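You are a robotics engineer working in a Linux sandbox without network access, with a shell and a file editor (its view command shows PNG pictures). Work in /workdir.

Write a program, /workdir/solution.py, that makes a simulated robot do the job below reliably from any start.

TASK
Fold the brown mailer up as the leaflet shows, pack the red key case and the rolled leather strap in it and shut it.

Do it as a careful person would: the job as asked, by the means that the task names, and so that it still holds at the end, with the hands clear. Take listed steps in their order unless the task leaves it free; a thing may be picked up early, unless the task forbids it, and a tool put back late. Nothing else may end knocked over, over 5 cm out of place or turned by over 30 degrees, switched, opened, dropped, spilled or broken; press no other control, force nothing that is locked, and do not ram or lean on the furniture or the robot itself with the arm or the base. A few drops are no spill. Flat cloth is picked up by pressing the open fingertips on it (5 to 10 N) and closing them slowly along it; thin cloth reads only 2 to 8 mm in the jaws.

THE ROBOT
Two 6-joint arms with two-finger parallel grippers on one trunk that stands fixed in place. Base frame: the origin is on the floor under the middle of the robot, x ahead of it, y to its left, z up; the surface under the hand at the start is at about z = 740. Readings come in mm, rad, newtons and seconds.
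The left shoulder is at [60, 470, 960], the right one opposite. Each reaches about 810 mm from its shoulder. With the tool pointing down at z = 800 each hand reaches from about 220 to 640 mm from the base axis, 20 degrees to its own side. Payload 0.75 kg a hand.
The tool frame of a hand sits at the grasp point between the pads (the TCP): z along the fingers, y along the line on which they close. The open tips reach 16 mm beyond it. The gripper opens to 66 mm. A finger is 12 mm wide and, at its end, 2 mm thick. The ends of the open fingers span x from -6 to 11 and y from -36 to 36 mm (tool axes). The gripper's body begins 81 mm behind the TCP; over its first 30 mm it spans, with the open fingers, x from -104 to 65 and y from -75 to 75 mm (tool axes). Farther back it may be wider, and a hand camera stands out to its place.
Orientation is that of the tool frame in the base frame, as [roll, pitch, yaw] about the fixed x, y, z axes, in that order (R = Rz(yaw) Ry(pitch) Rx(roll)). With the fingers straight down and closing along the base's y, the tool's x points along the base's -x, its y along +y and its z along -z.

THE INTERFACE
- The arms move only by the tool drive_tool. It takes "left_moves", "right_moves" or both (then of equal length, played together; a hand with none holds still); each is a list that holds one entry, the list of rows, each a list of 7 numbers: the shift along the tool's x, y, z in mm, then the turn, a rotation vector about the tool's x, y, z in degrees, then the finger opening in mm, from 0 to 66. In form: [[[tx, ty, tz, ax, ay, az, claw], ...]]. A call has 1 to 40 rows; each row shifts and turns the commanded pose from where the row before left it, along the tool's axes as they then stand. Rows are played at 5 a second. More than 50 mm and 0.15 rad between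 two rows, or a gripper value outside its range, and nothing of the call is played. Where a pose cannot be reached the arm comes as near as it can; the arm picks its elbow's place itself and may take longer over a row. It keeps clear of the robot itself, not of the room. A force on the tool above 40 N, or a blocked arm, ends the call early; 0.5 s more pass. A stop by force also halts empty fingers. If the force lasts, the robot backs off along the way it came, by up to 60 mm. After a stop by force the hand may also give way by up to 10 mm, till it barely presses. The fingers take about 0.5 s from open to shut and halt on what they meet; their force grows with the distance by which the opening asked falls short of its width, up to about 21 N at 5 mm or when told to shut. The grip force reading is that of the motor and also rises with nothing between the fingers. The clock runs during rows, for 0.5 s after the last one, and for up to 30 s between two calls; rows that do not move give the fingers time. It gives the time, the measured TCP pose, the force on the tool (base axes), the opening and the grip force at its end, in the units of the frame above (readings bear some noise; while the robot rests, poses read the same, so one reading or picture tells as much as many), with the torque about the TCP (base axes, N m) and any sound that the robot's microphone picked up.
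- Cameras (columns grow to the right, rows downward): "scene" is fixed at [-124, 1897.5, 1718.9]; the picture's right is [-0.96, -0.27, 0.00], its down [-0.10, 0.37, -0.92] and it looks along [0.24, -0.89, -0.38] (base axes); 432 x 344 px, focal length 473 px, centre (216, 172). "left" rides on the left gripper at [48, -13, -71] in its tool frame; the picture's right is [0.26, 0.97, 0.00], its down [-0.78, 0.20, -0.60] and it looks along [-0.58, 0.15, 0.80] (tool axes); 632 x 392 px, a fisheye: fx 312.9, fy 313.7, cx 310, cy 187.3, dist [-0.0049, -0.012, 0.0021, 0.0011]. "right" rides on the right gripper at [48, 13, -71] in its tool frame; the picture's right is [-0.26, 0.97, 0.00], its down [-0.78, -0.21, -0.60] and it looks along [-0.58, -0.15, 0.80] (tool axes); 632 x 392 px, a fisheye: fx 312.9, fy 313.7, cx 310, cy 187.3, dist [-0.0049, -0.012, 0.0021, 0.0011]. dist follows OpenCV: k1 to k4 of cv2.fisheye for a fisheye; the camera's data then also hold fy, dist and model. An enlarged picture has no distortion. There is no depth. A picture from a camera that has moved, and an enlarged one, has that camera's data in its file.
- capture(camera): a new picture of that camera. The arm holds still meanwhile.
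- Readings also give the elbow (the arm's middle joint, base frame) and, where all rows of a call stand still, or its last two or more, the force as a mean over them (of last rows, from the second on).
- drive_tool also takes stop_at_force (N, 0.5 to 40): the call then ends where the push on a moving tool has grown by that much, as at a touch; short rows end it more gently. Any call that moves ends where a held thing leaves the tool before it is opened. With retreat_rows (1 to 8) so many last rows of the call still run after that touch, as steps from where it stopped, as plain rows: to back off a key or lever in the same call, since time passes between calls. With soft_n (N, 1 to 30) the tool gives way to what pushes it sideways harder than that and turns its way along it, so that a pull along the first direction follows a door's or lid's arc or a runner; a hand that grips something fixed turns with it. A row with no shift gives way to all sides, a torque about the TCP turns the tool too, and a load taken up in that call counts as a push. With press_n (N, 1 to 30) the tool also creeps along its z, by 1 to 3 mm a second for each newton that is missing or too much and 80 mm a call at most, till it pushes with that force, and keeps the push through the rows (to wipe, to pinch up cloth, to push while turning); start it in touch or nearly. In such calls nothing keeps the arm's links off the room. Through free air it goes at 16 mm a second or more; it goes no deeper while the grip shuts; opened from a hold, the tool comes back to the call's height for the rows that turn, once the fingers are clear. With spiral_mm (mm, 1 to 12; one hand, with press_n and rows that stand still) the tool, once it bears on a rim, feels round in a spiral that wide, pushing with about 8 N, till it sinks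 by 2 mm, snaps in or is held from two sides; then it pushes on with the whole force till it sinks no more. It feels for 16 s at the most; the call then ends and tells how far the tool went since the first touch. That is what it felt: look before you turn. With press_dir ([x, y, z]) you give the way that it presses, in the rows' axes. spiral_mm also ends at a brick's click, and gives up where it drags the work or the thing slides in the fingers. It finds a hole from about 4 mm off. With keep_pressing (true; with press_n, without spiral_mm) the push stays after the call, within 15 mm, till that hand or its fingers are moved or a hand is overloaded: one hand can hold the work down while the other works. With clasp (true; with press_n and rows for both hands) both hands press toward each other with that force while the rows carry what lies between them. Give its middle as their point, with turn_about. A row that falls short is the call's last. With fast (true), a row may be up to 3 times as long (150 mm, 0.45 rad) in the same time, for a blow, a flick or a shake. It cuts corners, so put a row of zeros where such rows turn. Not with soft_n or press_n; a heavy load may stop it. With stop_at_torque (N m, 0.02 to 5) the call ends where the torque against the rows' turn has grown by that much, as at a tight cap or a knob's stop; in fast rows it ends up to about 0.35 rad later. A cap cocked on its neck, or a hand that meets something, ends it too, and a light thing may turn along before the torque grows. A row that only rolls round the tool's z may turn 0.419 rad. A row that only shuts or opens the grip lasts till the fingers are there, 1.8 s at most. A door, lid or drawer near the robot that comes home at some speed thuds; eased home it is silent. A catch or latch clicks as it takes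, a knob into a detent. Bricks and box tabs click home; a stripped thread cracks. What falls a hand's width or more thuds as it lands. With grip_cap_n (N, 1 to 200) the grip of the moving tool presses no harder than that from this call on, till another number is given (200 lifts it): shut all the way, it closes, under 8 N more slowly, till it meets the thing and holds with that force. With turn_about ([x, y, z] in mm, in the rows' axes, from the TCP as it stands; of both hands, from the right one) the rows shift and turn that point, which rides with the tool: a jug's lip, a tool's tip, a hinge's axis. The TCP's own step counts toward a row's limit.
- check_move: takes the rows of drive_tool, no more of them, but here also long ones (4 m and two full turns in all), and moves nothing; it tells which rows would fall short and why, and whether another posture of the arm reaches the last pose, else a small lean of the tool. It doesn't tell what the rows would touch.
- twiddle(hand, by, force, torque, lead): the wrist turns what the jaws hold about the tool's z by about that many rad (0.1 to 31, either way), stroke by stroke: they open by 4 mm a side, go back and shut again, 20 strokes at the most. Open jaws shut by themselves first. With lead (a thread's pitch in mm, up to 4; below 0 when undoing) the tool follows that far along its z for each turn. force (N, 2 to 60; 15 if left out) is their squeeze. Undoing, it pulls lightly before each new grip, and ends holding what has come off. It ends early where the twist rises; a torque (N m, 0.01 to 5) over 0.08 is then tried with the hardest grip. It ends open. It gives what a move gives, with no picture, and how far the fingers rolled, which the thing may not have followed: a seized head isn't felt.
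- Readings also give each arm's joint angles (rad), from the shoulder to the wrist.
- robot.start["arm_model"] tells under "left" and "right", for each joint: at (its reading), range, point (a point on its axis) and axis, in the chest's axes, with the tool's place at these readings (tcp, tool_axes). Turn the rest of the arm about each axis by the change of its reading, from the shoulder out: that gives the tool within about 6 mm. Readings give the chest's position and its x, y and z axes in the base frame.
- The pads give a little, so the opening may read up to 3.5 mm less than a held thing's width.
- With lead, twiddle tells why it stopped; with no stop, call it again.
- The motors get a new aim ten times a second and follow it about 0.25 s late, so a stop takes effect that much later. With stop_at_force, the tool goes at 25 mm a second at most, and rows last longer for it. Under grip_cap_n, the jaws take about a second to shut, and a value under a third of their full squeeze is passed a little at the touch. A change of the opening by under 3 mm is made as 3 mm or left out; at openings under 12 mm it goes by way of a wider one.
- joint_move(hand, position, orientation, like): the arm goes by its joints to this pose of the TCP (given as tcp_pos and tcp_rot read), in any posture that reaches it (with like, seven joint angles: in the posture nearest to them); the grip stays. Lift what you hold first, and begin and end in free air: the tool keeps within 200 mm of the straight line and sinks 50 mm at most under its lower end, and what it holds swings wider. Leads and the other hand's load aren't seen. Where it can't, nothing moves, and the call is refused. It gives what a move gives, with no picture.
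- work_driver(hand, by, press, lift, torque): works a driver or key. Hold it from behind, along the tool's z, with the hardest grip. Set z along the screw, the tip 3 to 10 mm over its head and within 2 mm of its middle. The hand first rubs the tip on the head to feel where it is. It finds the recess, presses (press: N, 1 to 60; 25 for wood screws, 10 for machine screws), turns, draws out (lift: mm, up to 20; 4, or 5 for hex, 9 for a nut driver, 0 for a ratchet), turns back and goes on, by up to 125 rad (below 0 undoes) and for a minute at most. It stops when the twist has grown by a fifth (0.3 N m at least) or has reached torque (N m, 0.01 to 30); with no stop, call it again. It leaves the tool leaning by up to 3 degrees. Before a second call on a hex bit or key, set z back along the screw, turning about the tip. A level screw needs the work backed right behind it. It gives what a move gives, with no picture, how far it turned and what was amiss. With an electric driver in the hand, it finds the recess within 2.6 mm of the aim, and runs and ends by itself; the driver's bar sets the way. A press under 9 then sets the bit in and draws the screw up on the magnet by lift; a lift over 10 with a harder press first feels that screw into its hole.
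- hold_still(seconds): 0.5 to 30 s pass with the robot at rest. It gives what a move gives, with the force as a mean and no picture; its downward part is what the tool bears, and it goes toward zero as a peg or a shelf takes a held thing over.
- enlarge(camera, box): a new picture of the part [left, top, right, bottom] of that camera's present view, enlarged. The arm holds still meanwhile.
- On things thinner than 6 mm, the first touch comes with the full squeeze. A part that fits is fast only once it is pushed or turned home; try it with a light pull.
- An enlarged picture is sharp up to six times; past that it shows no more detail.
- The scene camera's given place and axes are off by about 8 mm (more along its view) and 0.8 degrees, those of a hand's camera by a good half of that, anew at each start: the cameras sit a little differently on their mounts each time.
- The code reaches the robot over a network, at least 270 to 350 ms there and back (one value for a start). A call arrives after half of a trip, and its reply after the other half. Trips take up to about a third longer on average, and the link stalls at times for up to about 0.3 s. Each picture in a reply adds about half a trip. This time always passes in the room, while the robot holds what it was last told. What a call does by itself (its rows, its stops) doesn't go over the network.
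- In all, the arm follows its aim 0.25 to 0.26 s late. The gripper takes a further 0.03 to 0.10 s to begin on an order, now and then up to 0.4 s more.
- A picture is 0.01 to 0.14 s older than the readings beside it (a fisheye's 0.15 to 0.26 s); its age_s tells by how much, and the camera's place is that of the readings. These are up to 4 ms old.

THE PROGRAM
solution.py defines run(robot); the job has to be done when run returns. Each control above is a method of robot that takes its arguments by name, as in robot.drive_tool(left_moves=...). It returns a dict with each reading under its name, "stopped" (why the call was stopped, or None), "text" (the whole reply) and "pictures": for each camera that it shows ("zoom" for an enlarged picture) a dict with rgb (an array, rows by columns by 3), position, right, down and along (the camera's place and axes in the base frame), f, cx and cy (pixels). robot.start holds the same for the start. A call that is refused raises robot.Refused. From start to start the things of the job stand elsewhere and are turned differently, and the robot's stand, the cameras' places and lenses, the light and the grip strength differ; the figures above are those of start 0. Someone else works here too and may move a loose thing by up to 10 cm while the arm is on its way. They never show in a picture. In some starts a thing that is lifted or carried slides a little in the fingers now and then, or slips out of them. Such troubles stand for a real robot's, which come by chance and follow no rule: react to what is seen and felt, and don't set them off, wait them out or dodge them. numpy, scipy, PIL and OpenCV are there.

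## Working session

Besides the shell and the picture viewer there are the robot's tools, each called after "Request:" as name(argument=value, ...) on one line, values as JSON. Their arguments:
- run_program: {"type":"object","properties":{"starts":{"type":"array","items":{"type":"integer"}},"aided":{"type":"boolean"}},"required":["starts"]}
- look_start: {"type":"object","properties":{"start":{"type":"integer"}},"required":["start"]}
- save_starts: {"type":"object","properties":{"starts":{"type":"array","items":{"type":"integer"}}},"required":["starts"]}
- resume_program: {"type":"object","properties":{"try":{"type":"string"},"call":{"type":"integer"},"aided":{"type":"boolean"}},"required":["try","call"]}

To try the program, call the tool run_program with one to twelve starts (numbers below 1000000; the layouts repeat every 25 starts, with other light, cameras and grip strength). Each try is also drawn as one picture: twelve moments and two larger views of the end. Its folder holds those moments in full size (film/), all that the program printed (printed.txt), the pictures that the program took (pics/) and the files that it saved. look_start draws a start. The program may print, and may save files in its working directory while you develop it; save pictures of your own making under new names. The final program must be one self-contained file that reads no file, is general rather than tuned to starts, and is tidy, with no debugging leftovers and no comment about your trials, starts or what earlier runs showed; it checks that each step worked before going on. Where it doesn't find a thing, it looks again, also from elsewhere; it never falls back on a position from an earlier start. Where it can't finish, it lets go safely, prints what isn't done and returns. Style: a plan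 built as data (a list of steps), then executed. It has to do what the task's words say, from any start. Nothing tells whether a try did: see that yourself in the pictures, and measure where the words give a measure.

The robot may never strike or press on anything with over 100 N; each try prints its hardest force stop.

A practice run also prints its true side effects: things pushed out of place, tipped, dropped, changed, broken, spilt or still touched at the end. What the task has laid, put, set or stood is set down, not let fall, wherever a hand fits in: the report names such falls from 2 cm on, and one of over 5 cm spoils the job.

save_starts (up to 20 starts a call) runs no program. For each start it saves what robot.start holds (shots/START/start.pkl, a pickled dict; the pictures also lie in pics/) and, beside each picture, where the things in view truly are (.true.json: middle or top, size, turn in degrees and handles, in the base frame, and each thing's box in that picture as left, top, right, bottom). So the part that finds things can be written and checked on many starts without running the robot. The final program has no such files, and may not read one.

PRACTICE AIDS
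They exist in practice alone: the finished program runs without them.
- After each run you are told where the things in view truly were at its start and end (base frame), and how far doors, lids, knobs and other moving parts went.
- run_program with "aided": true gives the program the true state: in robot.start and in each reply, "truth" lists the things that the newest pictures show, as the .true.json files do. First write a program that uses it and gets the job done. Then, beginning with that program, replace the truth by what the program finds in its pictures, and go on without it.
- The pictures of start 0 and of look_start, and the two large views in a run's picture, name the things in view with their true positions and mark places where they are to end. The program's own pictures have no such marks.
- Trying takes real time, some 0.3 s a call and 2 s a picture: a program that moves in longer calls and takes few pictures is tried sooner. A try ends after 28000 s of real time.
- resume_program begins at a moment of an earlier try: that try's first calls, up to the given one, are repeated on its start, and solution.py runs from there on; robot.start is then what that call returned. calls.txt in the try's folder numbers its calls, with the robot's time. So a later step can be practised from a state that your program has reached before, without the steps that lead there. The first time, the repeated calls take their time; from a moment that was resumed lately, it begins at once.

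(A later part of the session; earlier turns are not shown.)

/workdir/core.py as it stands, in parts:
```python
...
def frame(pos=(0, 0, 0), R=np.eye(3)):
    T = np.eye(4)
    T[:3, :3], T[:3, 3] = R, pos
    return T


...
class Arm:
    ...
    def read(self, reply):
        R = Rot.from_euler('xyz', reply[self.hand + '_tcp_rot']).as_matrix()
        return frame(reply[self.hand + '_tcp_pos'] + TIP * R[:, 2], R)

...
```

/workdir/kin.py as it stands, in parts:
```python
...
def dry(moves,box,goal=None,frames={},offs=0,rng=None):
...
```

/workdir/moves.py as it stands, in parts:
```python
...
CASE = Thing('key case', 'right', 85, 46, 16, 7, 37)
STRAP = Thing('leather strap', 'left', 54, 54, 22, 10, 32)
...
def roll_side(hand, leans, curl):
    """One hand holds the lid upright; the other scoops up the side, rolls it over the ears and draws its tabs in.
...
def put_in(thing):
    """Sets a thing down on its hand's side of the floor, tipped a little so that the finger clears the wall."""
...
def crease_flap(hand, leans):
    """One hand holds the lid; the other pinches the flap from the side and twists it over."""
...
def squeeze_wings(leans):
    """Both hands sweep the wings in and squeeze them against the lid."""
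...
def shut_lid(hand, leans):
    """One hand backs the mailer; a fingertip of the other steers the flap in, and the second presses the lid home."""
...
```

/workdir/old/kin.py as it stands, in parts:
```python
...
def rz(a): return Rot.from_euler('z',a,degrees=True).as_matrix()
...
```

```bash
cd /workdir && cat model.py vis.py
```

```text
# ---------------------------------------------------------------- the mailer

def mirrored(outline):
    return outline + [(u, -v) for u, v in outline[::-1]]


def blank():
    """The panels of the flat blank: parent, a point of the crease, the way outward from it, and the outline (u, v)."""
    panels = {'floor': (None, (0, 0), (1, 0), mirrored([(-54, 88.3), (54, 88.3)])),
              'front': ('floor', (-54, 0), (-1, 0), mirrored([(-106, 0.1), (-109.2, 7.8), (-117, 11), (-117, 86), (-54, 86)])),
              'back': ('floor', (54, 0), (1, 0), mirrored([(54, 86), (117.1, 86)])),
              'lid': ('back', (117.1, 0), (1, 0), mirrored([(117.1, 78), (222.5, 78)])),
              'flap': ('lid', (221.4, 0), (1, 0), mirrored([(221.4, 72.5), (259, 72.5), (266.7, 71), (273.1, 66.6),
                                                          (277.5, 60.2), (279, 52.5)]))}
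    ear = [(57.5, 85), (57.5, 131), (61, 135), (99.5, 135), (113, 110), (115.5, 85)]
    halves = {'front ear': ('front', 85, [(-u, v) for u, v in ear]),
              'back ear': ('back', 85, ear),
              'wing': ('lid', 77.3, [(119.5, 77.3), (123, 92), (126, 98), (137, 112), (150, 123), (165, 131.5),
                                     (197, 131.5), (215.5, 77.3)]),
              'outer': ('floor', 88.3, [(-55.3, 88.3), (-55.3, 152.5), (55.3, 152.5), (55.3, 88.3)]),
              'top': ('outer', 151.3, [(-51, 151.3), (-51, 158.1), (51, 158.1), (51, 151.3)]),
              'inner': ('top', 158.1, [(-51, 158.1), (-48.5, 219.8), (48.5, 219.8), (51, 158.1)])}
    for hand, s in SIDE.items():
        for name, (parent, crease, outline) in halves.items():
            parent = hand + ' ' + parent if parent in halves else parent
            panels[hand + ' ' + name] = (parent, (0, s * crease), (0, s), [(u, s * v) for u, v in outline])
    return panels


PANELS = blank()
CARD = 3.0                         # the card's thickness


def folded(angles):
    """Where each panel of the flat blank goes, in the mailer's frame, at these crease angles."""
    moved = {'floor': np.eye(4)}
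    for name, (parent, crease, outward, _) in list(PANELS.items())[1:]:
        pivot = frame((*crease, CARD / 2))
        bend = frame(R=turn(angles.get(name, 0) * np.array([outward[1], -outward[0], 0])))
        moved[name] = moved[parent] @ pivot @ bend @ inv(pivot)
    return moved

# ---------------------------------------------------------------- pictures

def camera_mount(hand):
    s = SIDE[hand]
    right, along = np.array([0.2564 * s, 0.9666, 0]), np.array([-0.5767, 0.153 * s, 0.8025])
    R = Rot.from_matrix(np.column_stack([right, np.cross(along, right), along])).as_matrix()
    return frame((48, -12.7 * s, -71.3 - TIP), R)


class View:
    """A picture of a hand camera."""

    def __init__(self, picture, arm):
        self.lens = picture
        self.arm = arm
        axes = np.column_stack([picture[k] for k in ('right', 'down', 'along')])
        read = frame(picture['position'], Rot.from_matrix(axes).as_matrix()) @ inv(camera_mount(arm.hand))
        self.joints = arm.solve(read, arm.joints)
        self.rgb = cv2.GaussianBlur(picture['rgb'].astype(np.float32), (0, 0), 0.7)
        self.light = self.rgb.mean(-1)
        dark = cv2.morphologyEx((self.light < 58).astype(np.uint8), cv2.MORPH_OPEN, np.ones((5, 5)))
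        self.hidden = cv2.dilate(dark, np.ones((5, 5))) > 0
        self.warm = np.where(self.hidden, np.nan, self.rgb[..., 0] - self.rgb[..., 2])
        self.card = np.clip((self.warm / (self.light + 10) - 0.1) * 6, -1, 1)
        self.mount = camera_mount(arm.hand)

    def pose(self, errors=None):
        """The camera's true pose, given the arm's errors."""
        e = np.r_[self.arm.offsets, self.arm.shift, self.arm.mount] if errors is None else errors
        return frame(e[6:9]) @ self.arm.place(self.joints + e[:6]) @ self.mount @ frame(e[9:12], turn(e[12:]))

    def pixels(self, X):
        """Projects points given in the camera's frame."""
        c = self.lens
        r = np.hypot(X[..., 0], X[..., 1]) + 1e-9
        a = np.arctan2(r, X[..., 2])
        s = a * np.polyval([*c['dist'][::-1], 1], a * a) / r
        return np.stack([c['cx'] + c['f'] * X[..., 0] * s, c['cy'] + c['fy'] * X[..., 1] * s], -1)


def sample(image, pixels):
    flat = pixels.reshape(-1, pixels.shape[-2], 2).astype(np.float32)
    out = cv2.remap(image, flat[..., 0], flat[..., 1], cv2.INTER_LINEAR, borderValue=[np.nan] * 3)
    return out.reshape(pixels.shape[:-1] + image.shape[2:])


def look_pose(hand, target, distance, R):
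    """The hand's pose, with axes R, that shows the target just above the fingertips in its picture."""
    mount = camera_mount(hand)
    ray = mount[:3, :3] @ [0, -0.2, 0.98]
    return frame(target - R @ (mount[:3, 3] + distance * ray), R)


# ---------------------------------------------------------------- the flat blank

RIM = [[(-106, 0), (-107.5, 5.5), (-111.5, 9.5), (-117, 11), (-117, 86), (-115.5, 86), (-113, 110), (-99.5, 135),
        (-61, 135)],
       [(-55.3, 137), (-55.3, 152.5), (-51, 152.5), (-48.5, 219.8), (-39, 219.8)], [(-18, 219.8), (18, 219.8)],
       [(39, 219.8), (48.5, 219.8), (51, 152.5), (55.3, 152.5), (55.3, 137)],
       [(61, 135), (99.5, 135), (113, 110), (115, 92)],
       [(123, 92), (126, 98), (137, 112), (150, 123), (165, 131.5), (197, 131.5), (215.5, 78), (222.5, 78),
        (222.5, 72.5), (259, 72.5), (266.7, 71), (273.1, 66.6), (277.5, 60.2), (279, 52.5), (279, 0)]]


def rim_points():
    points, normals = [], []
    for line in RIM:
        for a, b in zip(np.array(line[:-1], float), np.array(line[1:], float)):
            length = np.linalg.norm(b - a)
            n, t = max(1, int(length / 5)), (b - a) / length
            for p in a + np.outer((np.arange(n) + 0.5) / n, b - a):
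                for s in (1, -1):
                    points.append([p[0], s * p[1], 3])
                    normals.append([-t[1], s * t[0], 0])
    return np.array(points), np.array(normals)


RIM_POINTS, RIM_NORMALS = rim_points()


def rim_score(view, T, margin):
    """How well the blank at pose(s) T in the camera's frame has card just inside its rim and none outside."""
    def at(points):
        return sample(view.card, view.pixels(np.einsum('...ij,pj->...pi', T[..., :3, :3], points) + T[..., None, :3, 3]))
    inside = at(RIM_POINTS - margin * RIM_NORMALS)
    return np.nansum(inside - at(RIM_POINTS + margin * RIM_NORMALS), -1) + 0.3 * np.nansum(inside, -1)


def search_blank(view):
    """The blank's rough pose in the base frame."""
    eye = inv(view.pose())
    best = frame((350, -50, TABLE))
    for reach, stride, swing, notch, margin in ((190, 15, 72, 8, 14), (20, 5, 8, 2, 7)):
        shifts = np.arange(-reach, reach + 1, stride)
        found = []
        for yaw in heading(best) + np.arange(-swing, swing + 1, notch):
            poses = np.array([frame(best[:3, 3] + (x, y, 0), rz(yaw)) for x in shifts for y in shifts])
            scores = rim_score(view, eye @ poses, margin)
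            found.append((scores.max(), poses[scores.argmax()]))
        best = max(found, key=lambda f: f[0])[1]
    return best


def fit_blank(view, guess, swing):
    """The flat blank's pose in the camera's frame, from its rim; None if the picture doesn't show it."""
    T = inv(view.pose()) @ guess
    angles = np.arange(-swing, swing + 0.1)
    poses = np.array([frame(R=turn((a, b, c))) @ T for a in angles for b in angles for c in (-swing / 2, 0, swing / 2)])
    T = poses[rim_score(view, poses, 4).argmax()]
    along = np.cross(RIM_NORMALS, [0, 0, 1])
    for radius in (14, 10, 6, 4, 3, 3):
        here = view.pixels(carry(T, RIM_POINTS))
        normal = (view.pixels(carry(T, RIM_POINTS + along)) - here) @ [[0, 1], [-1, 0]]
        outward = view.pixels(carry(T, RIM_POINTS + RIM_NORMALS)) - here
        normal *= (np.sign((normal * outward).sum(1)) / np.linalg.norm(normal, axis=1))[:, None]
        spots = np.arange(-radius - 1, radius + 1.1, 0.5)
        profile = sample(view.warm, here[:, None] + spots[None, :, None] * normal[:, None])
        drop, spots = profile[:, :-4] - profile[:, 4:], spots[2:-2]
        seen = ~np.isnan(drop).any(1)
        drop = np.nan_to_num(drop)
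        weight = np.clip(drop - 0.6 * drop.max(1)[:, None], 0, None) * (abs(spots - spots[drop.argmax(1)][:, None]) < 2.1)
        edge = here + ((weight @ spots) / (weight.sum(1) + 1e-9))[:, None] * normal
        good = seen & (drop.max(1) > 8)
        if good.sum() < 40:
            return None

        def misses(x):
            moved = frame(x[:3], turn(x[3:] / 5)) @ T
            return ((view.pixels(carry(moved, RIM_POINTS[good])) - edge[good]) * normal[good]).sum(1)
        fit = least_squares(misses, np.zeros(6), loss='cauchy', f_scale=max(0.6, radius / 6))
        T = frame(fit.x[:3], turn(fit.x[3:] / 5)) @ T
    return T if (abs(fit.fun) < 1).sum() > max(40, 0.7 * seen.sum()) else None


def calibrate(arms, sightings, box):
    """Fits the arms' errors and the blank's pose to sightings (view, blank in the camera's frame)."""
    spread = np.array([0.7, 0.7, 0.7, 3, 3, 3, 8, 4, 4, 4, 4, 4, 0.4, 0.4, 0.4])

    def unpack(x):
        return (frame(box[:3, 3] + (x[0], x[1], 0), rz(heading(box) + x[2])),
                {h: x[3 + 15 * k:18 + 15 * k] for k, h in enumerate(HANDS)})

    def misses(x):
        pose, errors = unpack(x)
        out = [errors[h] / spread for h in HANDS]
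        for view, seen in sightings:
            model = inv(view.pose(errors[view.arm.hand])) @ pose
            middle = carry(inv(seen), (0, 0, 0.8 * np.linalg.norm(seen[:3, 3])))
            out += [(carry(model, middle) - carry(seen, middle)) / 0.5, turn_of(model[:3, :3] @ seen[:3, :3].T) / 0.15]
        return np.concatenate(out)
    x = np.concatenate([np.zeros(3)] + [np.r_[arms[h].offsets, arms[h].shift, arms[h].mount] for h in HANDS])
    fit = least_squares(misses, x, loss='soft_l1', f_scale=3)
    pose, errors = unpack(fit.x)
    for h in HANDS:
        arms[h].offsets, arms[h].shift, arms[h].mount = np.split(errors[h], [6, 9])
        arms[h].goal = arms[h].true(arms[h].place(arms[h].joints))
    return pose, np.sqrt(np.mean(fit.fun[30:] ** 2))


# Views of the blank: azimuth from the arm's own, tilt, spin, distance, and the point looked at (u, v to the hand's side)
SURVEY = [(0, 0, 0, 300, (50, 30)), (0, 5, 75, 260, (50, 60)), (0, 30, 80, 240, (60, 60)), (35, 30, 60, 230, (60, 60)),
          (30, 25, -10, 230, (20, 50)), (0, 28, -70, 230, (40, 60)), (-35, 30, -70, 240, (40, 60)),
          (0, -5, -50, 230, (40, 110))]


def park_pose(hand):
    return frame((300, 300 * SIDE[hand], 950), aim(-40 * SIDE[hand], 0))


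def survey(rig):
    """Finds the blank and learns the arms' errors from pictures of it."""
    rig.follow({h: [(park_pose(h), 66)] for h in HANDS}, pace=40)
    box, sightings = frame((350, -100, TABLE)), []
    for hand in ('right', 'left'):
        arm, s = rig.arms[hand], SIDE[hand]
        for k, (azimuth, tilt, spin, distance, (u, v)) in enumerate(SURVEY):
            target = carry(box, (u, s * v, 0))
            own = np.degrees(np.arctan2(*(target - arm.shoulder)[1::-1]))
            pose = look_pose(hand, target, distance, aim(own - s * azimuth, tilt, s * spin))
            while arm.stretch(pose) > 585:
                pose[:2, 3] -= 5 * rz(own)[:2, 0]
            rig.follow({hand: [(pose, 66)]}, pace=40, rest=2)
            rig.learn([hand])
            view = rig.picture(hand)
            seen = fit_blank(view, search_blank(view) if k == 0 else box, 4 if k == 0 else 7)
            if seen is not None:
                sightings.append((view, seen))
                box, misfit = calibrate(rig.arms, sightings, box)
            else:
                print('no fit', hand, k)
        rig.follow({hand: [(park_pose(hand), 66)]}, pace=40)
    log('box %s %.1f misfit %.2f' % (box[:3, 3], heading(box), misfit))
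    for h in HANDS:
        log('%s %s %s %s' % (h, rig.arms[h].offsets, rig.arms[h].shift, rig.arms[h].mount))
    return box, sightings
```

```bash
cd /workdir && cat moves.py
```

```text
# ---------------------------------------------------------------- the moves
# Poses are given in the mailer's frame (u towards the lid, v to the left, z up) as for the right hand, and are
# mirrored for the left one.

class Move(NamedTuple):
    """Hands going along their paths, lists of (pose, opening) that are played together."""
    paths: dict
    pace: float = 25.0             # mm a row
    kind: str = 'plain'            # a 'travel' may change the posture; 'exact' (in air) and 'firm' moves are corrected
    holds: tuple = ()              # the range in which the opening has to read at the end
    on: str = 'mailer'             # the frame that the poses are given in


class Look(NamedTuple):
    """Some hands take a fresh look at something from where they are."""
    hands: tuple
    at: str = 'mailer'


class Thing(NamedTuple):
    name: str
    hand: str
    length: float
    width: float
    height: float
    grip: float                    # how far above its underside the fingertips take it
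    aside: float                   # how far to its hand's side it lies in the mailer


CASE = Thing('key case', 'right', 85, 46, 16, 7, 37)
STRAP = Thing('leather strap', 'left', 54, 54, 22, 10, 32)
ONE_PLY, TWO_PLY, THREE_PLY = (1.0, 4.2), (3.0, 8.0), (7.0, 13.0)
TOWARDS = {'back': 1, 'front': -1}


def stop(point, R, opening=0, finger=0, on=np.eye(4)):
    """A pose and an opening that bring the middle of the jaws, or the tip of finger 1 or -1, to a point."""
    return on @ frame(np.array(point) - finger * R[:, 1] * opening / 2, R), opening


def backed(at, distance, opening=None):
    """A stop, drawn back along the fingers."""
    return at[0] @ frame((0, 0, -distance)), at[1] if opening is None else opening


def bearing(at, depth):
    """A stop at which the hand presses down; under that load the arm gives outward from its shoulder."""
    return frame(depth * np.array([-0.3, -0.3, -1])) @ at[0], at[1]


def both(path):
    return {h: path for h in HANDS}


def about(point, R):
    return frame(point, R) @ frame(np.negative(point))


def grasp(hands, at, opening, reach, holds=ONE_PLY, far=110):
    """Comes along the fingers' line and shuts them at a stop."""
    def path(*stops):
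        return {h: list(stops) for h in hands}
    return [Move(path(backed(at, far, opening)), kind='travel'),
            Move(path(backed(at, reach, opening)), kind='exact'),
            Move(path(backed(at, 0, opening)), 12),
            Move(path(*[at] * 4), holds=holds)]


def release(hands, at, opening, far=110):
    return [Move({h: [at] + [backed(at, 0, opening)] * 3 for h in hands}, 10),
            Move({h: [backed(at, far, opening)] for h in hands})]


def drag_blank(ahead, aside, yaw, flat):
    """Both hands press on the flat card, either side of its middle, and take it along, farther by what they slip."""
    u, v, spin = (0, 80, -70) if flat else (-12, 112, 100)

    def tips(z, out=0, more=0):
        return {h: [stop((0, -v - out, z), aim(65, 17, spin),
                         on=frame(-0.15 * more * np.array([ahead, -SIDE[h] * aside, 0]), rz(0.35 * more * SIDE[h] * yaw))
                         @ frame((u, 0, 0), rz(SIDE[h] * yaw / 2)))] for h in HANDS}
    moves = [Move(tips(110, 50), kind='travel'), Move(tips(16), kind='exact'), Move(tips(0), 6)]
    after = [Move(tips(0, 0, 1), 8, 'firm'), Move(tips(16, 0, 1), 8), Move(tips(110, 50))]
    return moves + [move._replace(on='goal') for move in after]


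def lift_ear(hand, wall):
    """One hand holds the flat wall down; a pad of the other is pinned on the ear's edge and takes it up."""
    k, holder = TOWARDS[wall], OTHER[hand]

    def press(z, out=0):
        return stop((80 * k, -50 - out, z), aim(90, 24), 36)

    def pad(radius, angle, z=0):
        back = np.clip(0.5 * (55 - radius), 0, 9)
        return stop((80 * k - back, -85 - radius * cos(angle), z + radius * sin(angle)), aim(90, 12, -90 * k), 30, -k)
    arc = [pad(r, a, 1) for r, a in ((35, 0), (35, 15), (37, 30), (41, 45), (44, 60), (45, 75), (44, 86))]
    return [Move({holder: [press(90, 20)], hand: [pad(70, 0, 90)]}, kind='travel'),
            Move({holder: [press(14)], hand: [pad(60, 0, 14)]}, kind='exact'),
            Move({holder: [press(7), bearing(press(7), 13)]}, 6),
            Move({hand: [pad(59, 0, 6)]}, kind='exact'),
            Move({hand: [pad(57, 0, -1), pad(46, 0, 0), pad(36, 0, 2)]}, 4),
            Move({hand: arc}, 8),
            Move({hand: [pad(50, 70), pad(62, 55), pad(75, 55, 40), pad(110, 20, 90)]}),
            Move({holder: [press(15), press(90, 20), press(120, 80)]})]


def wall_pinch(wall, angle, ear, height=44, out=16, slant=22):
    """The jaws on a wall's ear (or, higher up, on the lid and its wing), coming from the side."""
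    k, on = TOWARDS[wall], folded({wall: angle, 'right %s ear' % wall: ear})['right %s ear' % wall]
    return stop((k * (54 + height), -85 - out, CARD / 2), aim(90 + k * slant, 90, -90 * k), on=on)


def raise_wall(wall):
    """Both hands pinch the wall's ears and fold it far over, so that it springs back to about upright."""
    def pinch(angle):
        ear = np.interp(angle, (15, 60, 90, 120, 150, 170), (43, 25, 0, -22, -36, -42))
        return wall_pinch(wall, angle, ear, np.interp(angle, (0, 90), (41, 44)), slant=np.interp(angle, (0, 60), (8, 22)))

    def sweep(start, end):
        return Move(both([pinch(a) for a in np.linspace(start, end, 6)[1:]]), 14, holds=ONE_PLY)
    after = [Move(both([pinch(90)]), 14, holds=ONE_PLY), sweep(90, 140), sweep(140, 154), sweep(154, 90)]
    after += release(HANDS, pinch(88), 30, 80)
    return grasp(HANDS, pinch(0), 22, 45, far=90) + [sweep(0, 12), sweep(12, 90)] + [move._replace(on='goal') for move in after]


def fold_ear(hand, wall, leans):
    """The fingers hook an ear from behind, sweep it round and squeeze it against its wall."""
    k, lean = TOWARDS[wall], 3 + 44 * cos(leans)

    def jaws(behind, before, out, slack=1.0, up=0):
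        behind += slack * lean
        return stop((k * (54 + (behind + before) / 2), -85 - out, 44 + up), aim(90, 70), behind - before)
    start = 18 + lean
    hook = [jaws(13, 3, 35), jaws(12, -10, 34), jaws(12, -22, 26), jaws(12, -29, 14), jaws(11, -32, 0),
            jaws(9, -31, -14, 0.8), jaws(7, -28, -26, 0.6)]
    leave = [jaws(2, -12, -29, 0), jaws(3, -28, -22, 0.3), jaws(3, -33, -8, 0.7), jaws(4, -33, 10)]
    return [Move({hand: [jaws(18, start, 80, up=55)]}, kind='travel'),
            Move({hand: [jaws(18, start, 68)]}, kind='exact'),
            Move({hand: [jaws(18, start, 34)]}, 15),
            Move({hand: hook}, 8, 'firm'),
            Move({hand: [jaws(4, -20, -34, 0.3), jaws(2, -11, -34, 0)]}, 6),
            Move({hand: [jaws(-1, -1, -30, 0)] * 4}, holds=TWO_PLY),
            Move({hand: leave}, 8),
            Move({hand: [jaws(4, -33, 50), jaws(4, -33, 80, up=55)]})]


def fold_ears(hand, walls, angles):
    """One hand clamps the front wall; the other folds in the ears of these walls on its side."""
    holder = OTHER[hand]

    def clamp(u=-54, z=34):
        return stop((u, -35, z), aim(90, 30, 180))
    after = [Move({holder: [clamp(), clamp(z=31)]}, 10, 'firm')]
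    for wall in walls:
        after += fold_ear(hand, wall, angles['back'] if wall == 'back' else 90)
    after += release([holder], clamp(-56), 34, 130)
    return grasp([holder], clamp(-57), 40, 50, far=100) + [move._replace(on='goal') for move in after]


def lid_pinch(angle, roll=0):
    at, opening = wall_pinch('back', angle, 0, height=95, out=-22, slant=15)
    return about((0, -88, 0), rx(roll)) @ at, opening


def shift_box(hand, leans):
    """One hand takes the mailer along by its lid."""
    after = [Move({hand: [lid_pinch(90)]}, 10, 'firm')] + release([hand], lid_pinch(88), 40)
    return grasp([hand], lid_pinch(leans), 50, 78) + [move._replace(on='goal') for move in after]


def roll_side(hand, leans, curl):
    """One hand holds the lid upright; the other scoops up the side, rolls it over the ears and draws its tabs in.

    `curl` is how far the side's three creases are bent already, all together."""
    holder, upright = OTHER[hand], 90 + (90 - leans) / 7

    def pad(radius, angle, z=0):
        return stop((-33, -88.3 - radius * cos(angle), z + radius * sin(angle)), aim(90, 35, -90), 60, -1)

    def tips(out, z, tilt, opening):
        lean = np.interp(tilt, (12, 23, 30), (30, 14, 5))
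        return stop((8, -out, z), rx(tilt) @ ry(-lean) @ aim(90, 0, -90), opening, 1)
    moves = grasp([holder], lid_pinch(leans), 50, 78) + [Move({holder: [lid_pinch(upright)]}, 10, 'firm')]
    if curl < 25:
        lift = [pad(r, a, 2) for r, a in ((118, 15), (114, 30), (110, 45), (108, 60), (108, 72), (108, 85))]
        moves += [Move({hand: [pad(150, 0, 90)]}, kind='travel'),
                  Move({holder: [lid_pinch(upright, 5)]}),
                  Move({hand: [pad(145, 0, 5)]}, kind='exact'),
                  Move({hand: [pad(121, 0, 4)]}, 8),
                  Move({hand: [pad(120, 4, 4)], holder: [lid_pinch(upright)]}, 8),
                  Move({hand: lift}, 12),
                  Move({hand: [pad(112, 65), pad(120, 45), pad(150, 30), pad(165, 30)]})]
    if curl < 125:
        moves += [Move({hand: [tips(225, 120, 40, 30)]}, kind='travel'),
                  Move({hand: [tips(215, 66, 45, 30), tips(190, 62, 50, 36)]}, kind='exact'),
                  Move({hand: [tips(154, 92, 52, 44), tips(119, 109, 48, 50), tips(90, 113, 42, 54)]}, 12),
                  Move({hand: [tips(69, 110, 36, 56), tips(52, 97, 30, 58)]}, 7)]
    else:
        moves += [Move({hand: [tips(130, 140, 40, 66)]}, kind='travel'),
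                  Move({hand: [tips(115, 82, 45, 66)]}, kind='exact'),
                  Move({hand: [tips(88, 80, 45, 66), tips(48, 84, 40, 64)]}, 7)]
    over = [(42, 79, 23, 59), (39, 60, 12, 54), (44.5, 41, 4, 46), (54, 28, 0, 36.5), (62, 20, 0, 28.5)]
    def rocked(angle, opening=0, z=26):
        return tips(85 + 0.36 * angle, z, -angle, 0)[0], opening
    moves += [Move({hand: [tips(*at)]}, 7) for at in over]
    moves += [Move({hand: [tips(85, 23, 0, 0)] + [rocked(0)] * 3}, holds=THREE_PLY),
              Move({hand: [bearing(rocked(0), 18)]}, 5),
              Move({hand: [bearing(rocked(a), 18) for a in (15, 30, 30, 30)]}, 2.5),
              Move({hand: [bearing(rocked(30, 46, 34), 18)] * 3}),
              Move({hand: [rocked(26, 54, 30)]}, 8),
              Move({hand: [backed(rocked(26, 54, 30), 70), tips(110, 130, 0, 36)]})]
    return moves + release([holder], lid_pinch(89), 40)


def press_side(hand):
    """Shut fingertips press on the inner edge of a rolled side, so that its tabs go right into the floor."""
    def tips(z, out=82):
        return stop((-4, -out, z), ry(-14) @ aim(90, -7, 180))
    return [Move({hand: [tips(130, 130)]}, kind='travel'),
            Move({hand: [tips(80)]}, kind='exact'),
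            Move({hand: [tips(69)] + [bearing(tips(69), 31)] * 3}, 5),
            Move({hand: [tips(69), tips(85)]}, 8),
            Move({hand: [tips(130, 130)]})]


def jaws_on(thing, u, v, z, opening=0, tip=0):
    """The jaws across a thing whose lowest edge is at height z, and which is tipped about its length."""
    on = frame((u, v, z + thing.width / 2 * sin(tip)), rx(-tip))
    return stop((0, 0, thing.grip), aim(0, 17, 180), opening, on=on)


def pick_up(thing):
    def at(z, opening=0):
        return {thing.hand: [jaws_on(thing, 0, 0, z, opening)]}
    holds = (thing.width - 6, thing.width + 3)
    moves = [Move(at(70, 66), kind='travel'), Move(at(30, 66), kind='exact'), Move(at(0, 66), 10),
             Move({thing.hand: at(0)[thing.hand] * 4}, holds=holds), Move(at(30), 10, holds=holds)]
    moves = [move._replace(on=thing.name) for move in moves]
    return moves[:1] + [Look([thing.hand], thing.name)] + moves[1:2] + [Look([thing.hand], thing.name)] + moves[2:]


def put_in(thing):
    """Sets a thing down on its hand's side of the floor, tipped a little so that the finger clears the wall."""
    def at(u, v, z, opening=0, tip=12):
        return jaws_on(thing, u, v, z, opening, tip)
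    hand, u, v, loose = thing.hand, 2.5, -thing.aside, thing.width + 6
    holds = (thing.width - 6, thing.width + 3)
    return [Move({hand: [at(-25, -170, 90, tip=0)]}, kind='travel', holds=holds), Look([hand], 'held'),
            Move({hand: [at(-15, v, 90), at(u, v, 78)]}, 18, kind='exact', holds=holds),
            Move({hand: [at(u, v, 15)]}, 12, kind='exact'),
            Move({hand: [at(u, v, CARD)]}, 4, holds=holds),
            Move({hand: [at(u, v, CARD, loose)] * 4}),
            Move({hand: [at(u, v, 30, loose), at(u - 8, v, 80, loose), at(-40, v - 60, 130, loose, 0)]}, 15)]


def crease_flap(hand, leans):
    """One hand holds the lid; the other pinches the flap from the side and twists it over."""
    holder = OTHER[hand]

    def pinch(angle):
        on = folded({'back': 90, 'flap': angle})['flap']
        return stop((221.4 + 34, -52, CARD / 2), aim(90, 90, -90), on=on)
    moves = grasp([holder], lid_pinch(leans), 50, 78) + [Move({holder: [lid_pinch(90)]}, 10)]
    moves += grasp([hand], pinch(0), 40, 45)
    moves += [Move({hand: [pinch(a) for a in range(15, 121, 15)]}, 14, holds=ONE_PLY),
              Move({hand: [pinch(a) for a in (105, 90, 75, 62)]}, 14)]
    return moves + release([hand], pinch(62), 24) + release([holder], lid_pinch(89), 40)


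def twist_wings(leans):
    """Both hands pinch the wings, and each in turn twists its own towards the robot."""
    def pinch(angle, lid=90):
        on = folded({'back': lid, 'right wing': angle})['right wing']
        return stop((168, -77.3 - 24, CARD / 2), aim(112, 90, -90), on=on)
    moves = grasp(HANDS, pinch(0, leans), 40, 48, far=90)
    after = [Move(both([pinch(a) for a in (0, 15, 30, 45)]), 14, holds=ONE_PLY)]
    for hand in HANDS:
        after += [Move({hand: [pinch(a) for a in (60, 75, 90, 102, 114)]}, 14, holds=ONE_PLY),
                  Move({hand: [pinch(a) for a in (100, 85, 70, 55)]}, 14)]
    after += release(HANDS, pinch(55), 24, 80)
    return moves + [move._replace(on='goal') for move in after]


def squeeze_wings(leans):
    """Both hands sweep the wings in and squeeze them against the lid."""
    def jaws(behind, before, out):
        return stop((54 + 55 * cos(leans) + (behind + before) / 2, -77.3 - out, 120), aim(90, 80), behind - before)
    sweep = [jaws(13, -31, 24), jaws(13, -32, 12), jaws(12, -32, 0), jaws(8, -30, -12), jaws(4, -22, -20), jaws(2, -12, -23)]
    return [Move(both([jaws(13, -31, 100)]), kind='travel'),
            Move(both([jaws(13, -31, 50)]), kind='exact'),
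            Move(both(sweep), 8),
            Move(both([jaws(-1.5, -1.5, -23)] * 4), holds=TWO_PLY),
            Move(both([jaws(2, -12, -23), jaws(3, -26, -20), jaws(3, -32, -8), jaws(4, -32, 10)]), 8),
            Move(both([jaws(4, -32, 50), jaws(4, -32, 110)]))]


def shut_lid(hand, leans):
    """One hand backs the mailer; a fingertip of the other steers the flap in, and the second presses the lid home."""
    holder, backstop = OTHER[hand], stop((57, -15, 52), aim(112, 60))

    def tip(finger, point, opening, tilt):
        R = ry(-tilt) @ aim(90, 14, 190)
        return stop(np.add(point, 6 * R[:, 0]), R, opening, finger)

    def on(panel, u, lid, flap=0):
        return carry(folded({'back': 90, 'lid': lid, 'flap': flap})[panel], (u, 0, 0))

    def steer(lid, flap, tilt):
        return tip(-1, on('flap', 221.4 + 28, lid, flap), 48, tilt)

    def press(lid, opening, tilt):
        return tip(1, on('lid', 221.4 - 45, lid), opening, tilt)
    start = steer(leans - 90, 60, 0)
    down = [steer(a, 66 + a / 2, max(0, a / 3)) for a in np.linspace(leans - 90, 30, 4)]
    return [Move({hand: [backed(start, 45)], holder: [backed(backstop, 130)]}, kind='travel'),
            Move({hand: [backed(start, 15)], holder: [backed(backstop, 20)]}, kind='exact'),
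            Move({holder: [backstop]}, 8),
            Move({hand: down}, 8),
            Move({hand: [steer(40, 100, 18), steer(47, 114, 24)]}, 6),
            Move({hand: [steer(55, 122, 28)]}, 6),
            Move({hand: [steer(63, 122, 28), steer(70, 116, 26)]}, 6),
            Move({hand: [press(75, 46, 14)]}, 5),
            Move({hand: [press(79, 62, 0), press(85, 62, 0), press(91, 62, 0)]}, 5),
            Move({hand: [tip(1, (-6, 0, 85), 62, 0)]}, 10),
            Move({hand: [tip(1, (-40, 0, 85), 0, 0), tip(1, (-40, 0, 70), 0, 0)]}),
            Move({hand: [tip(1, (-40, 0, 60), 0, 0)] * 2}, 5),
            Move({hand: [tip(1, (-40, 0, 80), 0, 0), tip(1, (-40, -60, 170), 0, 0)], holder: [backed(backstop, 130)]})]
```

```bash
cd /workdir && cat job.py dev2.py kin.py k3.py
```

```text
# ---------------------------------------------------------------- the plan

class Step(NamedTuple):
    name: str
    moves: Callable                # makes the moves from the measures as they are
    gives: dict                    # the ranges in which measures have to lie afterwards
    goal: float = 0                # how far ahead of the robot the step takes the mailer
    needs: 'Step' = None           # what has to hold before each try
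    tries: int = 3
    renews: 'Step' = None          # what is done again after a try that failed


LANE = -25                         # how far to the left the mailer is worked on


def square(x):
    return Step('lay the blank square', lambda m: drag_blank(m['x'] - x, m['y'] - LANE, m['yaw'], m['back'] < 15),
                {'x': (x - 12, x + 22), 'y': (LANE - 20, LANE + 20), 'yaw': (-7, 7)}, x, tries=5)


def plan():
    near = Step('bring the mailer near', lambda m: shift_box('left' if m['y'] > LANE else 'right', m['back']),
                {'x': (378, 414), 'y': (LANE - 18, LANE + 18), 'yaw': (-7, 7)}, 396)
    steps = []
    for wall, x in (('back', 322), ('front', 432)):
        for hand in HANDS:
            steps.append(Step('lift the %s %s ear' % (hand, wall), lambda m, hand=hand, wall=wall: lift_ear(hand, wall),
                              {'%s %s ear' % (hand, wall): (28, 60)}, needs=square(x), tries=5))
        steps.append(Step('raise the %s wall' % wall, lambda m, wall=wall: raise_wall(wall), {wall: (68, 100)}, 432, square(x)))
    for hand in HANDS[::-1]:
        steps.append(Step('fold in the %s ears' % hand, 
                          lambda m, hand=hand: fold_ears(hand, [w for w in TOWARDS if m['%s %s ear' % (hand, w)] < 82], m),
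                          {hand + ' front ear': (82, 110), hand + ' back ear': (82, 110)}, 425, square(425)))
    for hand in HANDS:
        side = [hand + ' ' + panel for panel in ('outer', 'top', 'inner')]
        stands = {side[0]: (84, 96), side[1]: (62, 110), side[2]: (70, 118)}
        roll = Step('roll the %s side over its ears' % hand,
                    lambda m, hand=hand, side=side: roll_side(hand, m['back'], sum(m[panel] for panel in side)), stands, needs=near, tries=4)
        steps += [roll, Step('press the %s side home' % hand, lambda m, hand=hand: press_side(hand),
                             {**stands, 'clicks': (2 + 2 * HANDS.index(hand), 99)}, renews=roll)]
    for thing in (CASE, STRAP):
        steps.append(Step('pack the ' + thing.name, lambda a, thing=thing: pick_up(thing) + put_in(thing),
                          {thing.name: (0, 0)}, needs=near, tries=5))
    return steps + [
        Step('crease the flap', lambda a: crease_flap('left', a['back']), {'flap': (48, 80)}, needs=near),
        Step('crease the wings', lambda a: twist_wings(a['back']), {'left wing': (40, 70), 'right wing': (40, 70)}, 378),
        Step('fold in the wings', lambda a: squeeze_wings(a['back']), {'left wing': (86, 110), 'right wing': (86, 110)}),
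        Step('shut the lid', lambda a: shut_lid('right', a['back']), {'lid': (85, 100), 'flap': (75, 105)})]


# ---------------------------------------------------------------- doing it

MIRROR = np.diag([1.0, -1, 1, 1])


def placed(base, hand, path):
    M = MIRROR if hand == 'left' else np.eye(4)
    return [(base @ M @ T @ M, opening) for T, opening in path]


def watch_post():
    """Where the hands wait, and from where they see the whole mailer."""
    return Move(both([(look_pose('right', np.array([10.0, 0, 30]), 350, aim(68, 30)), 66)]), kind='travel')


class Job:
    def __init__(self, rig):
        self.rig = rig
        self.frames = {}
        self.measures = dict.fromkeys([*PANELS, 'clicks'], 0)

    def meets(self, step):
        return all(low <= self.measures[name] <= high for name, (low, high) in step.gives.items())

    def do(self, step):
        for attempt in range(step.tries):
            if step.needs and not self.meets(step.needs):
                self.do(step.needs)
            if step.renews and attempt:
                self.do(step.renews)
            self.frames['goal'] = frame((step.goal, LANE, TABLE))
            try:
                self.perform(step.moves(self.measures))
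            except Trouble as trouble:
                print('%s: %s' % (step.name, trouble))
                self.let_go()
            self.perform([watch_post()])
            self.measures['clicks'] = self.rig.clicks
            self.look(step)
            if self.meets(step):
                return
        raise Trouble('cannot ' + step.name)

    def perform(self, moves):
        for k, move in enumerate(moves):
            if isinstance(move, Look):
                self.glance(move)
                continue
            if move.kind == 'travel':
                self.rig.travel({h: self.ahead(h, moves[k:]) for h in move.paths})
            else:
                paths = {h: placed(self.frames[move.on], h, path) for h, path in move.paths.items()}
                self.rig.follow(paths, move.pace)
            if move.kind == 'exact':
                self.rig.true_up(*move.paths)
            if move.kind == 'firm':
                self.rig.push_on(*move.paths)
            self.done(k, move)
            for hand in move.paths if move.holds else ():
                opening = self.rig.reply[hand + '_width']
                if not move.holds[0] <= opening <= move.holds[1]:
                    raise Trouble('the %s jaws read %.1f mm' % (hand, opening))

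    def ahead(self, hand, moves):
        """A hand's stops up to its next travel."""
        own = [move for move in moves if isinstance(move, Move) and hand in move.paths]
        own = own[:1] + list(itertools.takewhile(lambda move: move.kind != 'travel', own[1:]))
        return [at for move in own for at in placed(self.frames[move.on], hand, move.paths[hand])]

    def let_go(self):
        """Opens the jaws a little and draws the hands back along their fingers."""
        here = {h: (self.rig.where(h), min(66, self.rig.reply[h + '_width'] + 32)) for h in HANDS}
        low = [h for h in HANDS if here[h][0][2, 3] < TABLE + 200]
        if not low:
            return
        self.rig.follow({h: [here[h]] * 3 + [backed(here[h], 90)] for h in low}, 15)
import pickle, time, os, json
np.set_printoptions(precision=1, suppress=True, linewidth=220)
def log(s): open('log.txt', 'a').write(s + '\n')
def PANEL(n):
    n = n.replace('brown mailer ', '').replace('wall top', 'top').replace(' wall', '').replace('lid wing', 'wing').replace('tuck ', '')
    return n
SHORT = lambda n: n.replace('right ', 'R').replace('left ', 'L').replace(' ear', 'E')
class Spy:
    def __init__(s, robot, n=0):
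        s._r, s.n, s.start, s.Refused, s.truth = robot, n, robot.start, robot.Refused, robot.start.get('truth')
        s.pics = []
    def __getattr__(s, k):
        f = getattr(s._r, k)
        def g(**a):
            r = f(**a); s.n += 1; s.truth = r.get('truth', s.truth)
            odd = [l for l in r['text'].split('\n') if not l.startswith(('t:', 'left_', 'right_', 'chest', 'left joints', 'right joints', 'taken')) and 'times; it has' not in l and 'stops so far' not in l and l.strip()]
            if odd: log('  TEXT %d %s' % (s.n, odd))
            return r
        return g
def tdict(rig): return {t['name']: t for t in rig.robot.truth or []}
def true_angles(rig):
    T = tdict(rig); out = {PANEL(k): t['now'] for k, t in T.items() if 'now' in t}
    B = truebox(rig)
    for wall, part in (('back', 'back ear'), ('front', 'front ear'), ('lid', 'lid wing')):
        for k, t in T.items():
            if k.endswith(part) and B is not None and wall not in out and (wall != 'lid' or 'back' in out):
                ax = B[:3, :3].T @ np.array(t['axis']) * (1 if 'left' in k else -1)
                out[wall] = np.degrees(np.arctan2(ax[2] * (-1 if wall == 'front' else 1), ax[0])) % 360
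                out[wall] = wrap(out[wall] - (out['back'] if wall == 'lid' else 0))
    return out
def truebox(rig):
    m = tdict(rig).get('brown mailer')
    return frame([*m['centre'][:2], 740], rz(wrap(m['yaw'] + 90))) if m else None
NAMES = {'key case': 'red key case', 'leather strap': 'rolled leather strap'}
def pack(view):
    d = {k: v for k, v in view.lens.items() if k != 'rgb'}
    d['png'] = cv2.imencode('.png', view.lens['rgb'])[1].tobytes(); d['arm'] = dict(view.arm.__dict__)
    return d
def unpack(d):
    arm = Arm.__new__(Arm); arm.__dict__.update(d['arm'])
    p = dict(d); p['rgb'] = cv2.imdecode(np.frombuffer(d['png'], np.uint8), 1)
    return View(p, arm)
class Logged(Job):
    """logs the truth at every move, saves states and pictures"""
    name = ''; G = np.eye(4)
    def __init__(s, rig): Job.__init__(s, rig); s.last = {}; s.index = 0
    def changed(s, k, x, tol=1.2):
        c = np.abs(x - s.last.get(k, 0)).max() > tol
        if c: s.last[k] = x
        return c
    def tell(s, tag, hands=()):
        rig = s.rig; T = tdict(rig); m = T.get('brown mailer'); box = s.frames.get('mailer', np.eye(4))
        o = '[%d %.0fs] %s ' % (rig.robot.n, rig.reply['t'], tag)
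        if m and s.changed('box', np.r_[m['centre'], m['yaw'], m['tilt']], 0.5): o += 'box(%d %d %d)y%dt%d ' % (m['centre'][0], m['centre'][1], m['centre'][2] - 741, m['yaw'] + 90, m['tilt'])
        o += ' '.join('%s=%d' % (SHORT(k), round(a)) for k, a in sorted(true_angles(rig).items()) if s.changed(k, a))
        o += ''.join(' %s(%d %d %d)y%dt%d' % (k[-5:].strip(), *(np.array(T[k]['centre']) - (0, 0, 740)), T[k]['yaw'], T[k]['tilt']) for k in NAMES.values() if k in T and s.changed(k, np.r_[T[k]['centre'], T[k]['yaw'], T[k]['tilt']]))
        A = true_angles(rig)
        for h in hands:
            if A.get(h + ' inner', 0) > 90 and rig.reply[h + '_width'] < 40 and s.index < 12 and ('left' if s.index < 10 else 'right') == h: o += ' {%.1f %.1f %.1f}' % (A.get(h + ' outer', 0), A.get(h + ' top', 0), A[h + ' inner'] + A.get(h + ' top', 0))
        I = lambda v: ' '.join('%d' % round(x) for x in v)
        for h in hands:
            W = rig.where(h); g = rig.arms[h].goal; B = inv(box)
            if getattr(s, 'fine', 0): o += ' r(%s)' % I(B[:3, :3] @ turn_of(W[:3, :3] @ g[:3, :3].T))
            o += ' |%s e(%s) F(%s) w%s' % (h[0], I(B[:3, :3] @ (W - g)[:3, 3]), I(B[:3, :3] @ rig.reply[h + '_ft_force']), rig.reply[h + '_width'])
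        log(o)
    def done(s, k, move):
        s.tell('%s %d%s' % (s.name, k, move.kind[0]), list(move.paths))
    def keep(s, tag, views):
        pickle.dump(dict(tag=tag, index=s.index, views=[pack(v) for v in views], truth=s.rig.robot.truth, G=s.G, frames=dict(s.frames), measures=dict(s.measures)),
                    open('ds_%03d.pkl' % s.rig.robot.n, 'wb'))
    def save(s):
        rig = s.rig
        d = dict(arms={h: dict(a.__dict__) for h, a in rig.arms.items()}, n=rig.robot.n, clicks=rig.clicks, reply={k: v for k, v in rig.reply.items() if k != 'pictures'},
                 job={k: v for k, v in s.__dict__.items() if k != 'rig'}, truth=rig.robot.truth)
        pickle.dump(d, open('st_%d.pkl' % rig.robot.n, 'wb'))
    def do(s, step):
        old = s.name; s.name = ('q%d' if 'square' in step.name else 's%d') % s.index; s.save(); log('== %d %s (call %d)' % (s.index, step.name, s.rig.robot.n))
        Job.do(s, step); s.name = old
    def let_go(s):
        log('  LET GO'); print('  let go at', s.name, s.rig.robot.n); Job.let_go(s); s.tell('let go')
def load(cls, robot, path):
    d = pickle.load(open('/workdir/runs/' + path, 'rb'))
    rig = Rig.__new__(Rig); rig.robot = Spy(robot, d['n']); rig.reply = d['reply']; rig.arms = {}; rig.clicks = d.get('clicks', 0); rig.robot.truth = d['truth']
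    for h in HANDS:
        rig.arms[h] = Arm.__new__(Arm); rig.arms[h].__dict__.update(d['arms'][h])
    job = cls(rig); job.__dict__.update(d['job'])
    return job
class Aided(Logged):
    def track(s):
        B = truebox(s.rig)
        if B is not None: s.frames['mailer'] = s.G @ B
        s.measures.update(true_angles(s.rig)); B = s.frames['mailer']
        s.measures.update(x=B[0, 3], y=B[1, 3], yaw=heading(B))
        for k, n in NAMES.items():
            t = tdict(s.rig).get(n)
            if t:
                s.frames[k] = s.G @ frame((*t['centre'][:2], 740), rz(0 if 'strap' in k else wrap(t['yaw'] + 70, 180) - 70))
                p = (inv(B) @ s.frames[k])[:2, 3]; s.measures[k] = 0 if abs(p[0]) < 45 and abs(p[1]) < 80 and t['centre'][2] < 765 else 1
    def look(s, step):
        views = [s.rig.picture(h) for h in HANDS]; s.track(); s.keep('look', views); s.tell('look'); s.save()
        for k, (a, b) in step.gives.items():
            if k in PANELS and k not in true_angles(s.rig): s.measures[k] = (a + b) / 2; log('  unseen ' + k)
        bad = {k: round(s.measures.get(k, -99)) for k, (a, b) in step.gives.items() if not a <= s.measures.get(k, -99) <= b}
        if bad: print('  after', s.name, bad); log('  BAD %s' % bad)
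    def glance(s, look):
        views = [s.rig.picture(h) for h in look.hands]; s.keep(look.at, views); s.tell('glance')
        if look.at != 'held': s.track()
    def begin(s):
        box, sightings = survey(s.rig)
        s.keep('survey', [v for v, _ in sightings])
        views = [s.rig.picture(h) for h in HANDS]
        s.G = frame(box[:3, 3] - truebox(s.rig)[:3, 3]); s.track(); s.keep('park', views); s.tell('survey')
        log('gauge %s yaw %.1f' % (s.G[:3, 3], heading(box) - heading(truebox(s.rig))))
def go(job, first=0, last=99):
    steps = plan()
    try:
        for job.index in range(first, min(last + 1, len(steps))): job.do(steps[job.index])
        print('all done', round(job.rig.reply['t']))
    except Trouble as e:
        print('GAVE UP at', job.index, e); log('GAVE UP %s' % e)
    job.save()
"""dry kinematic check of move lists: least joint margin and least wrist pitch per step"""
import pickle
exec(open('/workdir/core.py').read()); exec(open('/workdir/model.py').read()); exec(open('/workdir/vis.py').read()); exec(open('/workdir/moves.py').read()); exec(open('/workdir/job.py').read())
np.set_printoptions(precision=1, suppress=True, linewidth=220)
START = pickle.load(open('/workdir/shots/13/start.pkl', 'rb'))
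class Fake:
    start=START
class Dry(Rig):
    def play(s, stops, rest, **o):
        for h,way in stops.items():
            a=s.arms[h]
            for q,w in way:
                s.rec.append((s.k,h,s.kind,Arm.margin(q),abs(q[4]),np.abs(q-a.joints).max(),q)); a.joints=q; a.width=w
            a.goal=frame(a.shift)@a.place(a.joints+a.offsets)
    def true_up(s,*h): pass
    def push_on(s,*h): pass
    def flip(s,h,q): s.arms[h].joints=q
class DryDoer(Job):
    def done(s,k,move): pass
def dry(moves,box,goal=None,frames={},offs=0,rng=None):
    rig=Dry(Fake); D=DryDoer(rig); D.frames={'mailer':box,'goal':box if goal is None else goal,**frames}; rig.rec=[]; rig.k=-1; rig.kind='travel'
    if offs:
        for a in rig.arms.values(): a.offsets=rng.normal(size=6)*[.5,.5,.5,2.5,2.5,2.5]
    D.perform([watch_post()]); rig.rec=[]
    for k,m in enumerate(moves):
        if not isinstance(m,Move): continue
        rig.k=k; rig.kind=m.kind
        if m.kind=='travel': rig.travel({h:D.ahead(h,moves[k:]) for h in m.paths})
        else: rig.follow({h:placed(D.frames[m.on],h,p) for h,p in m.paths.items()},m.pace)
    R=rig.rec; W=[r for r in R if r[2]!='travel']
    a=min(R,key=lambda r:r[3]); b=min(W,key=lambda r:r[4]); c=max(W,key=lambda r:r[5])
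    return 'margin %d@%d%s%s pitch %d@%d%s step %d@%d%s'%(a[3],a[0],a[1][0],a[6].round().astype(int) if a[3]<8 else '',b[4],b[0],b[1][0],c[5],c[0],c[1][0]), R
exec(open('kin.py').read())
F=lambda x,y=-25,a=0: frame((x,y,740),rz(a))
for x,y,a in ((396,-25,0),(414,-43,-7),(414,-43,7),(414,-7,7),(378,-7,-7),(378,-43,7)):
  print(x,y,a, *[dry(m,F(x,y,a))[0].split('[')[0] for m in (roll_side('left',78,0),roll_side('right',88,0),put_in(STRAP),put_in(CASE),crease_flap('left',90))],sep=' | ')
```

```bash
cd /workdir && cat > k4.py <<'EOF'
exec(open('kin.py').read())
import sys
F=lambda x,y=-25,a=0: frame((x,y,740),rz(a))
sets={'rollL':roll_side('left',78,0),'rollR':roll_side('right',88,0),'strap':put_in(STRAP),'case':put_in(CASE),'flap':crease_flap('left',90),'sq':squeeze_wings(90),'shut':shut_lid('right',90)}
for n in sys.argv[1:]:
  m=sets[n]; print(n)
  for y in (-40,-20,0,20):
    print(' y',y,' '.join('%d:%s'%(x,'/'.join(dry(m,F(x,y,a))[0].split('@')[0].split()[1] for a in (-6,6))) for x in (350,370,390,410)))
EOF
(python3 k4.py rollL strap flap > /tmp/a.txt &  python3 k4.py rollR case sq shut > /tmp/b.txt; wait); cat /tmp/a.txt /tmp/b.txt
```

```text
rollL
 y -40 350:11/8 370:11/7 390:9/5 410:7/3
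 y -20 350:11/12 370:14/11 390:13/9 410:11/7
 y 0 350:12/15 370:15/14 390:16/12 410:14/11
 y 20 350:13/18 370:16/16 390:18/14 410:17/11
strap
 y -40 350:10/6 370:7/3 390:4/0 410:1/-15
 y -20 350:14/11 370:12/9 390:10/6 410:7/3
 y 0 350:17/15 370:16/13 390:14/11 410:11/8
 y 20 350:21/18 370:19/17 390:17/15 410:15/13
flap
 y -40 350:16/23 370:19/23 390:20/21 410:18/19
 y -20 350:17/22 370:18/22 390:18/20 410:18/18
 y 0 350:16/20 370:16/21 390:16/19 410:16/17
 y 20 350:15/18 370:15/19 390:14/18 410:14/16
rollR
 y -40 350:20/23 370:18/19 390:15/21 410:13/19
 y -20 350:18/21 370:17/18 390:15/18 410:14/17
 y 0 350:15/14 370:14/17 390:12/16 410:11/14
 y 20 350:12/13 370:11/14 390:9/13 410:7/11
case
 y -40 350:22/24 370:21/22 390:19/21 410:17/19
 y -20 350:19/21 370:17/20 390:15/18 410:13/16
 y 0 350:16/18 370:14/16 390:12/14 410:9/12
 y 20 350:12/14 370:10/13 390:7/10 410:4/8
sq
 y -40 350:10/22 370:13/24 390:16/17 410:15/20
 y -20 350:10/23 370:13/23 390:16/17 410:17/19
 y 0 350:23/23 370:13/13 390:16/16 410:18/18
 y 20 350:23/10 370:23/13 390:17/16 410:19/17
shut
 y -40 350:-2/12 370:0/12 390:-2/9 410:-10/-1
 y -20 350:-1/13 370:1/11 390:1/-1 410:-4/-15
 y 0 350:0/10 370:3/-3 390:0/-15 410:-15/-15
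 y 20 350:1/-8 370:-2/-15 390:-15/-15 410:-15/-15
```

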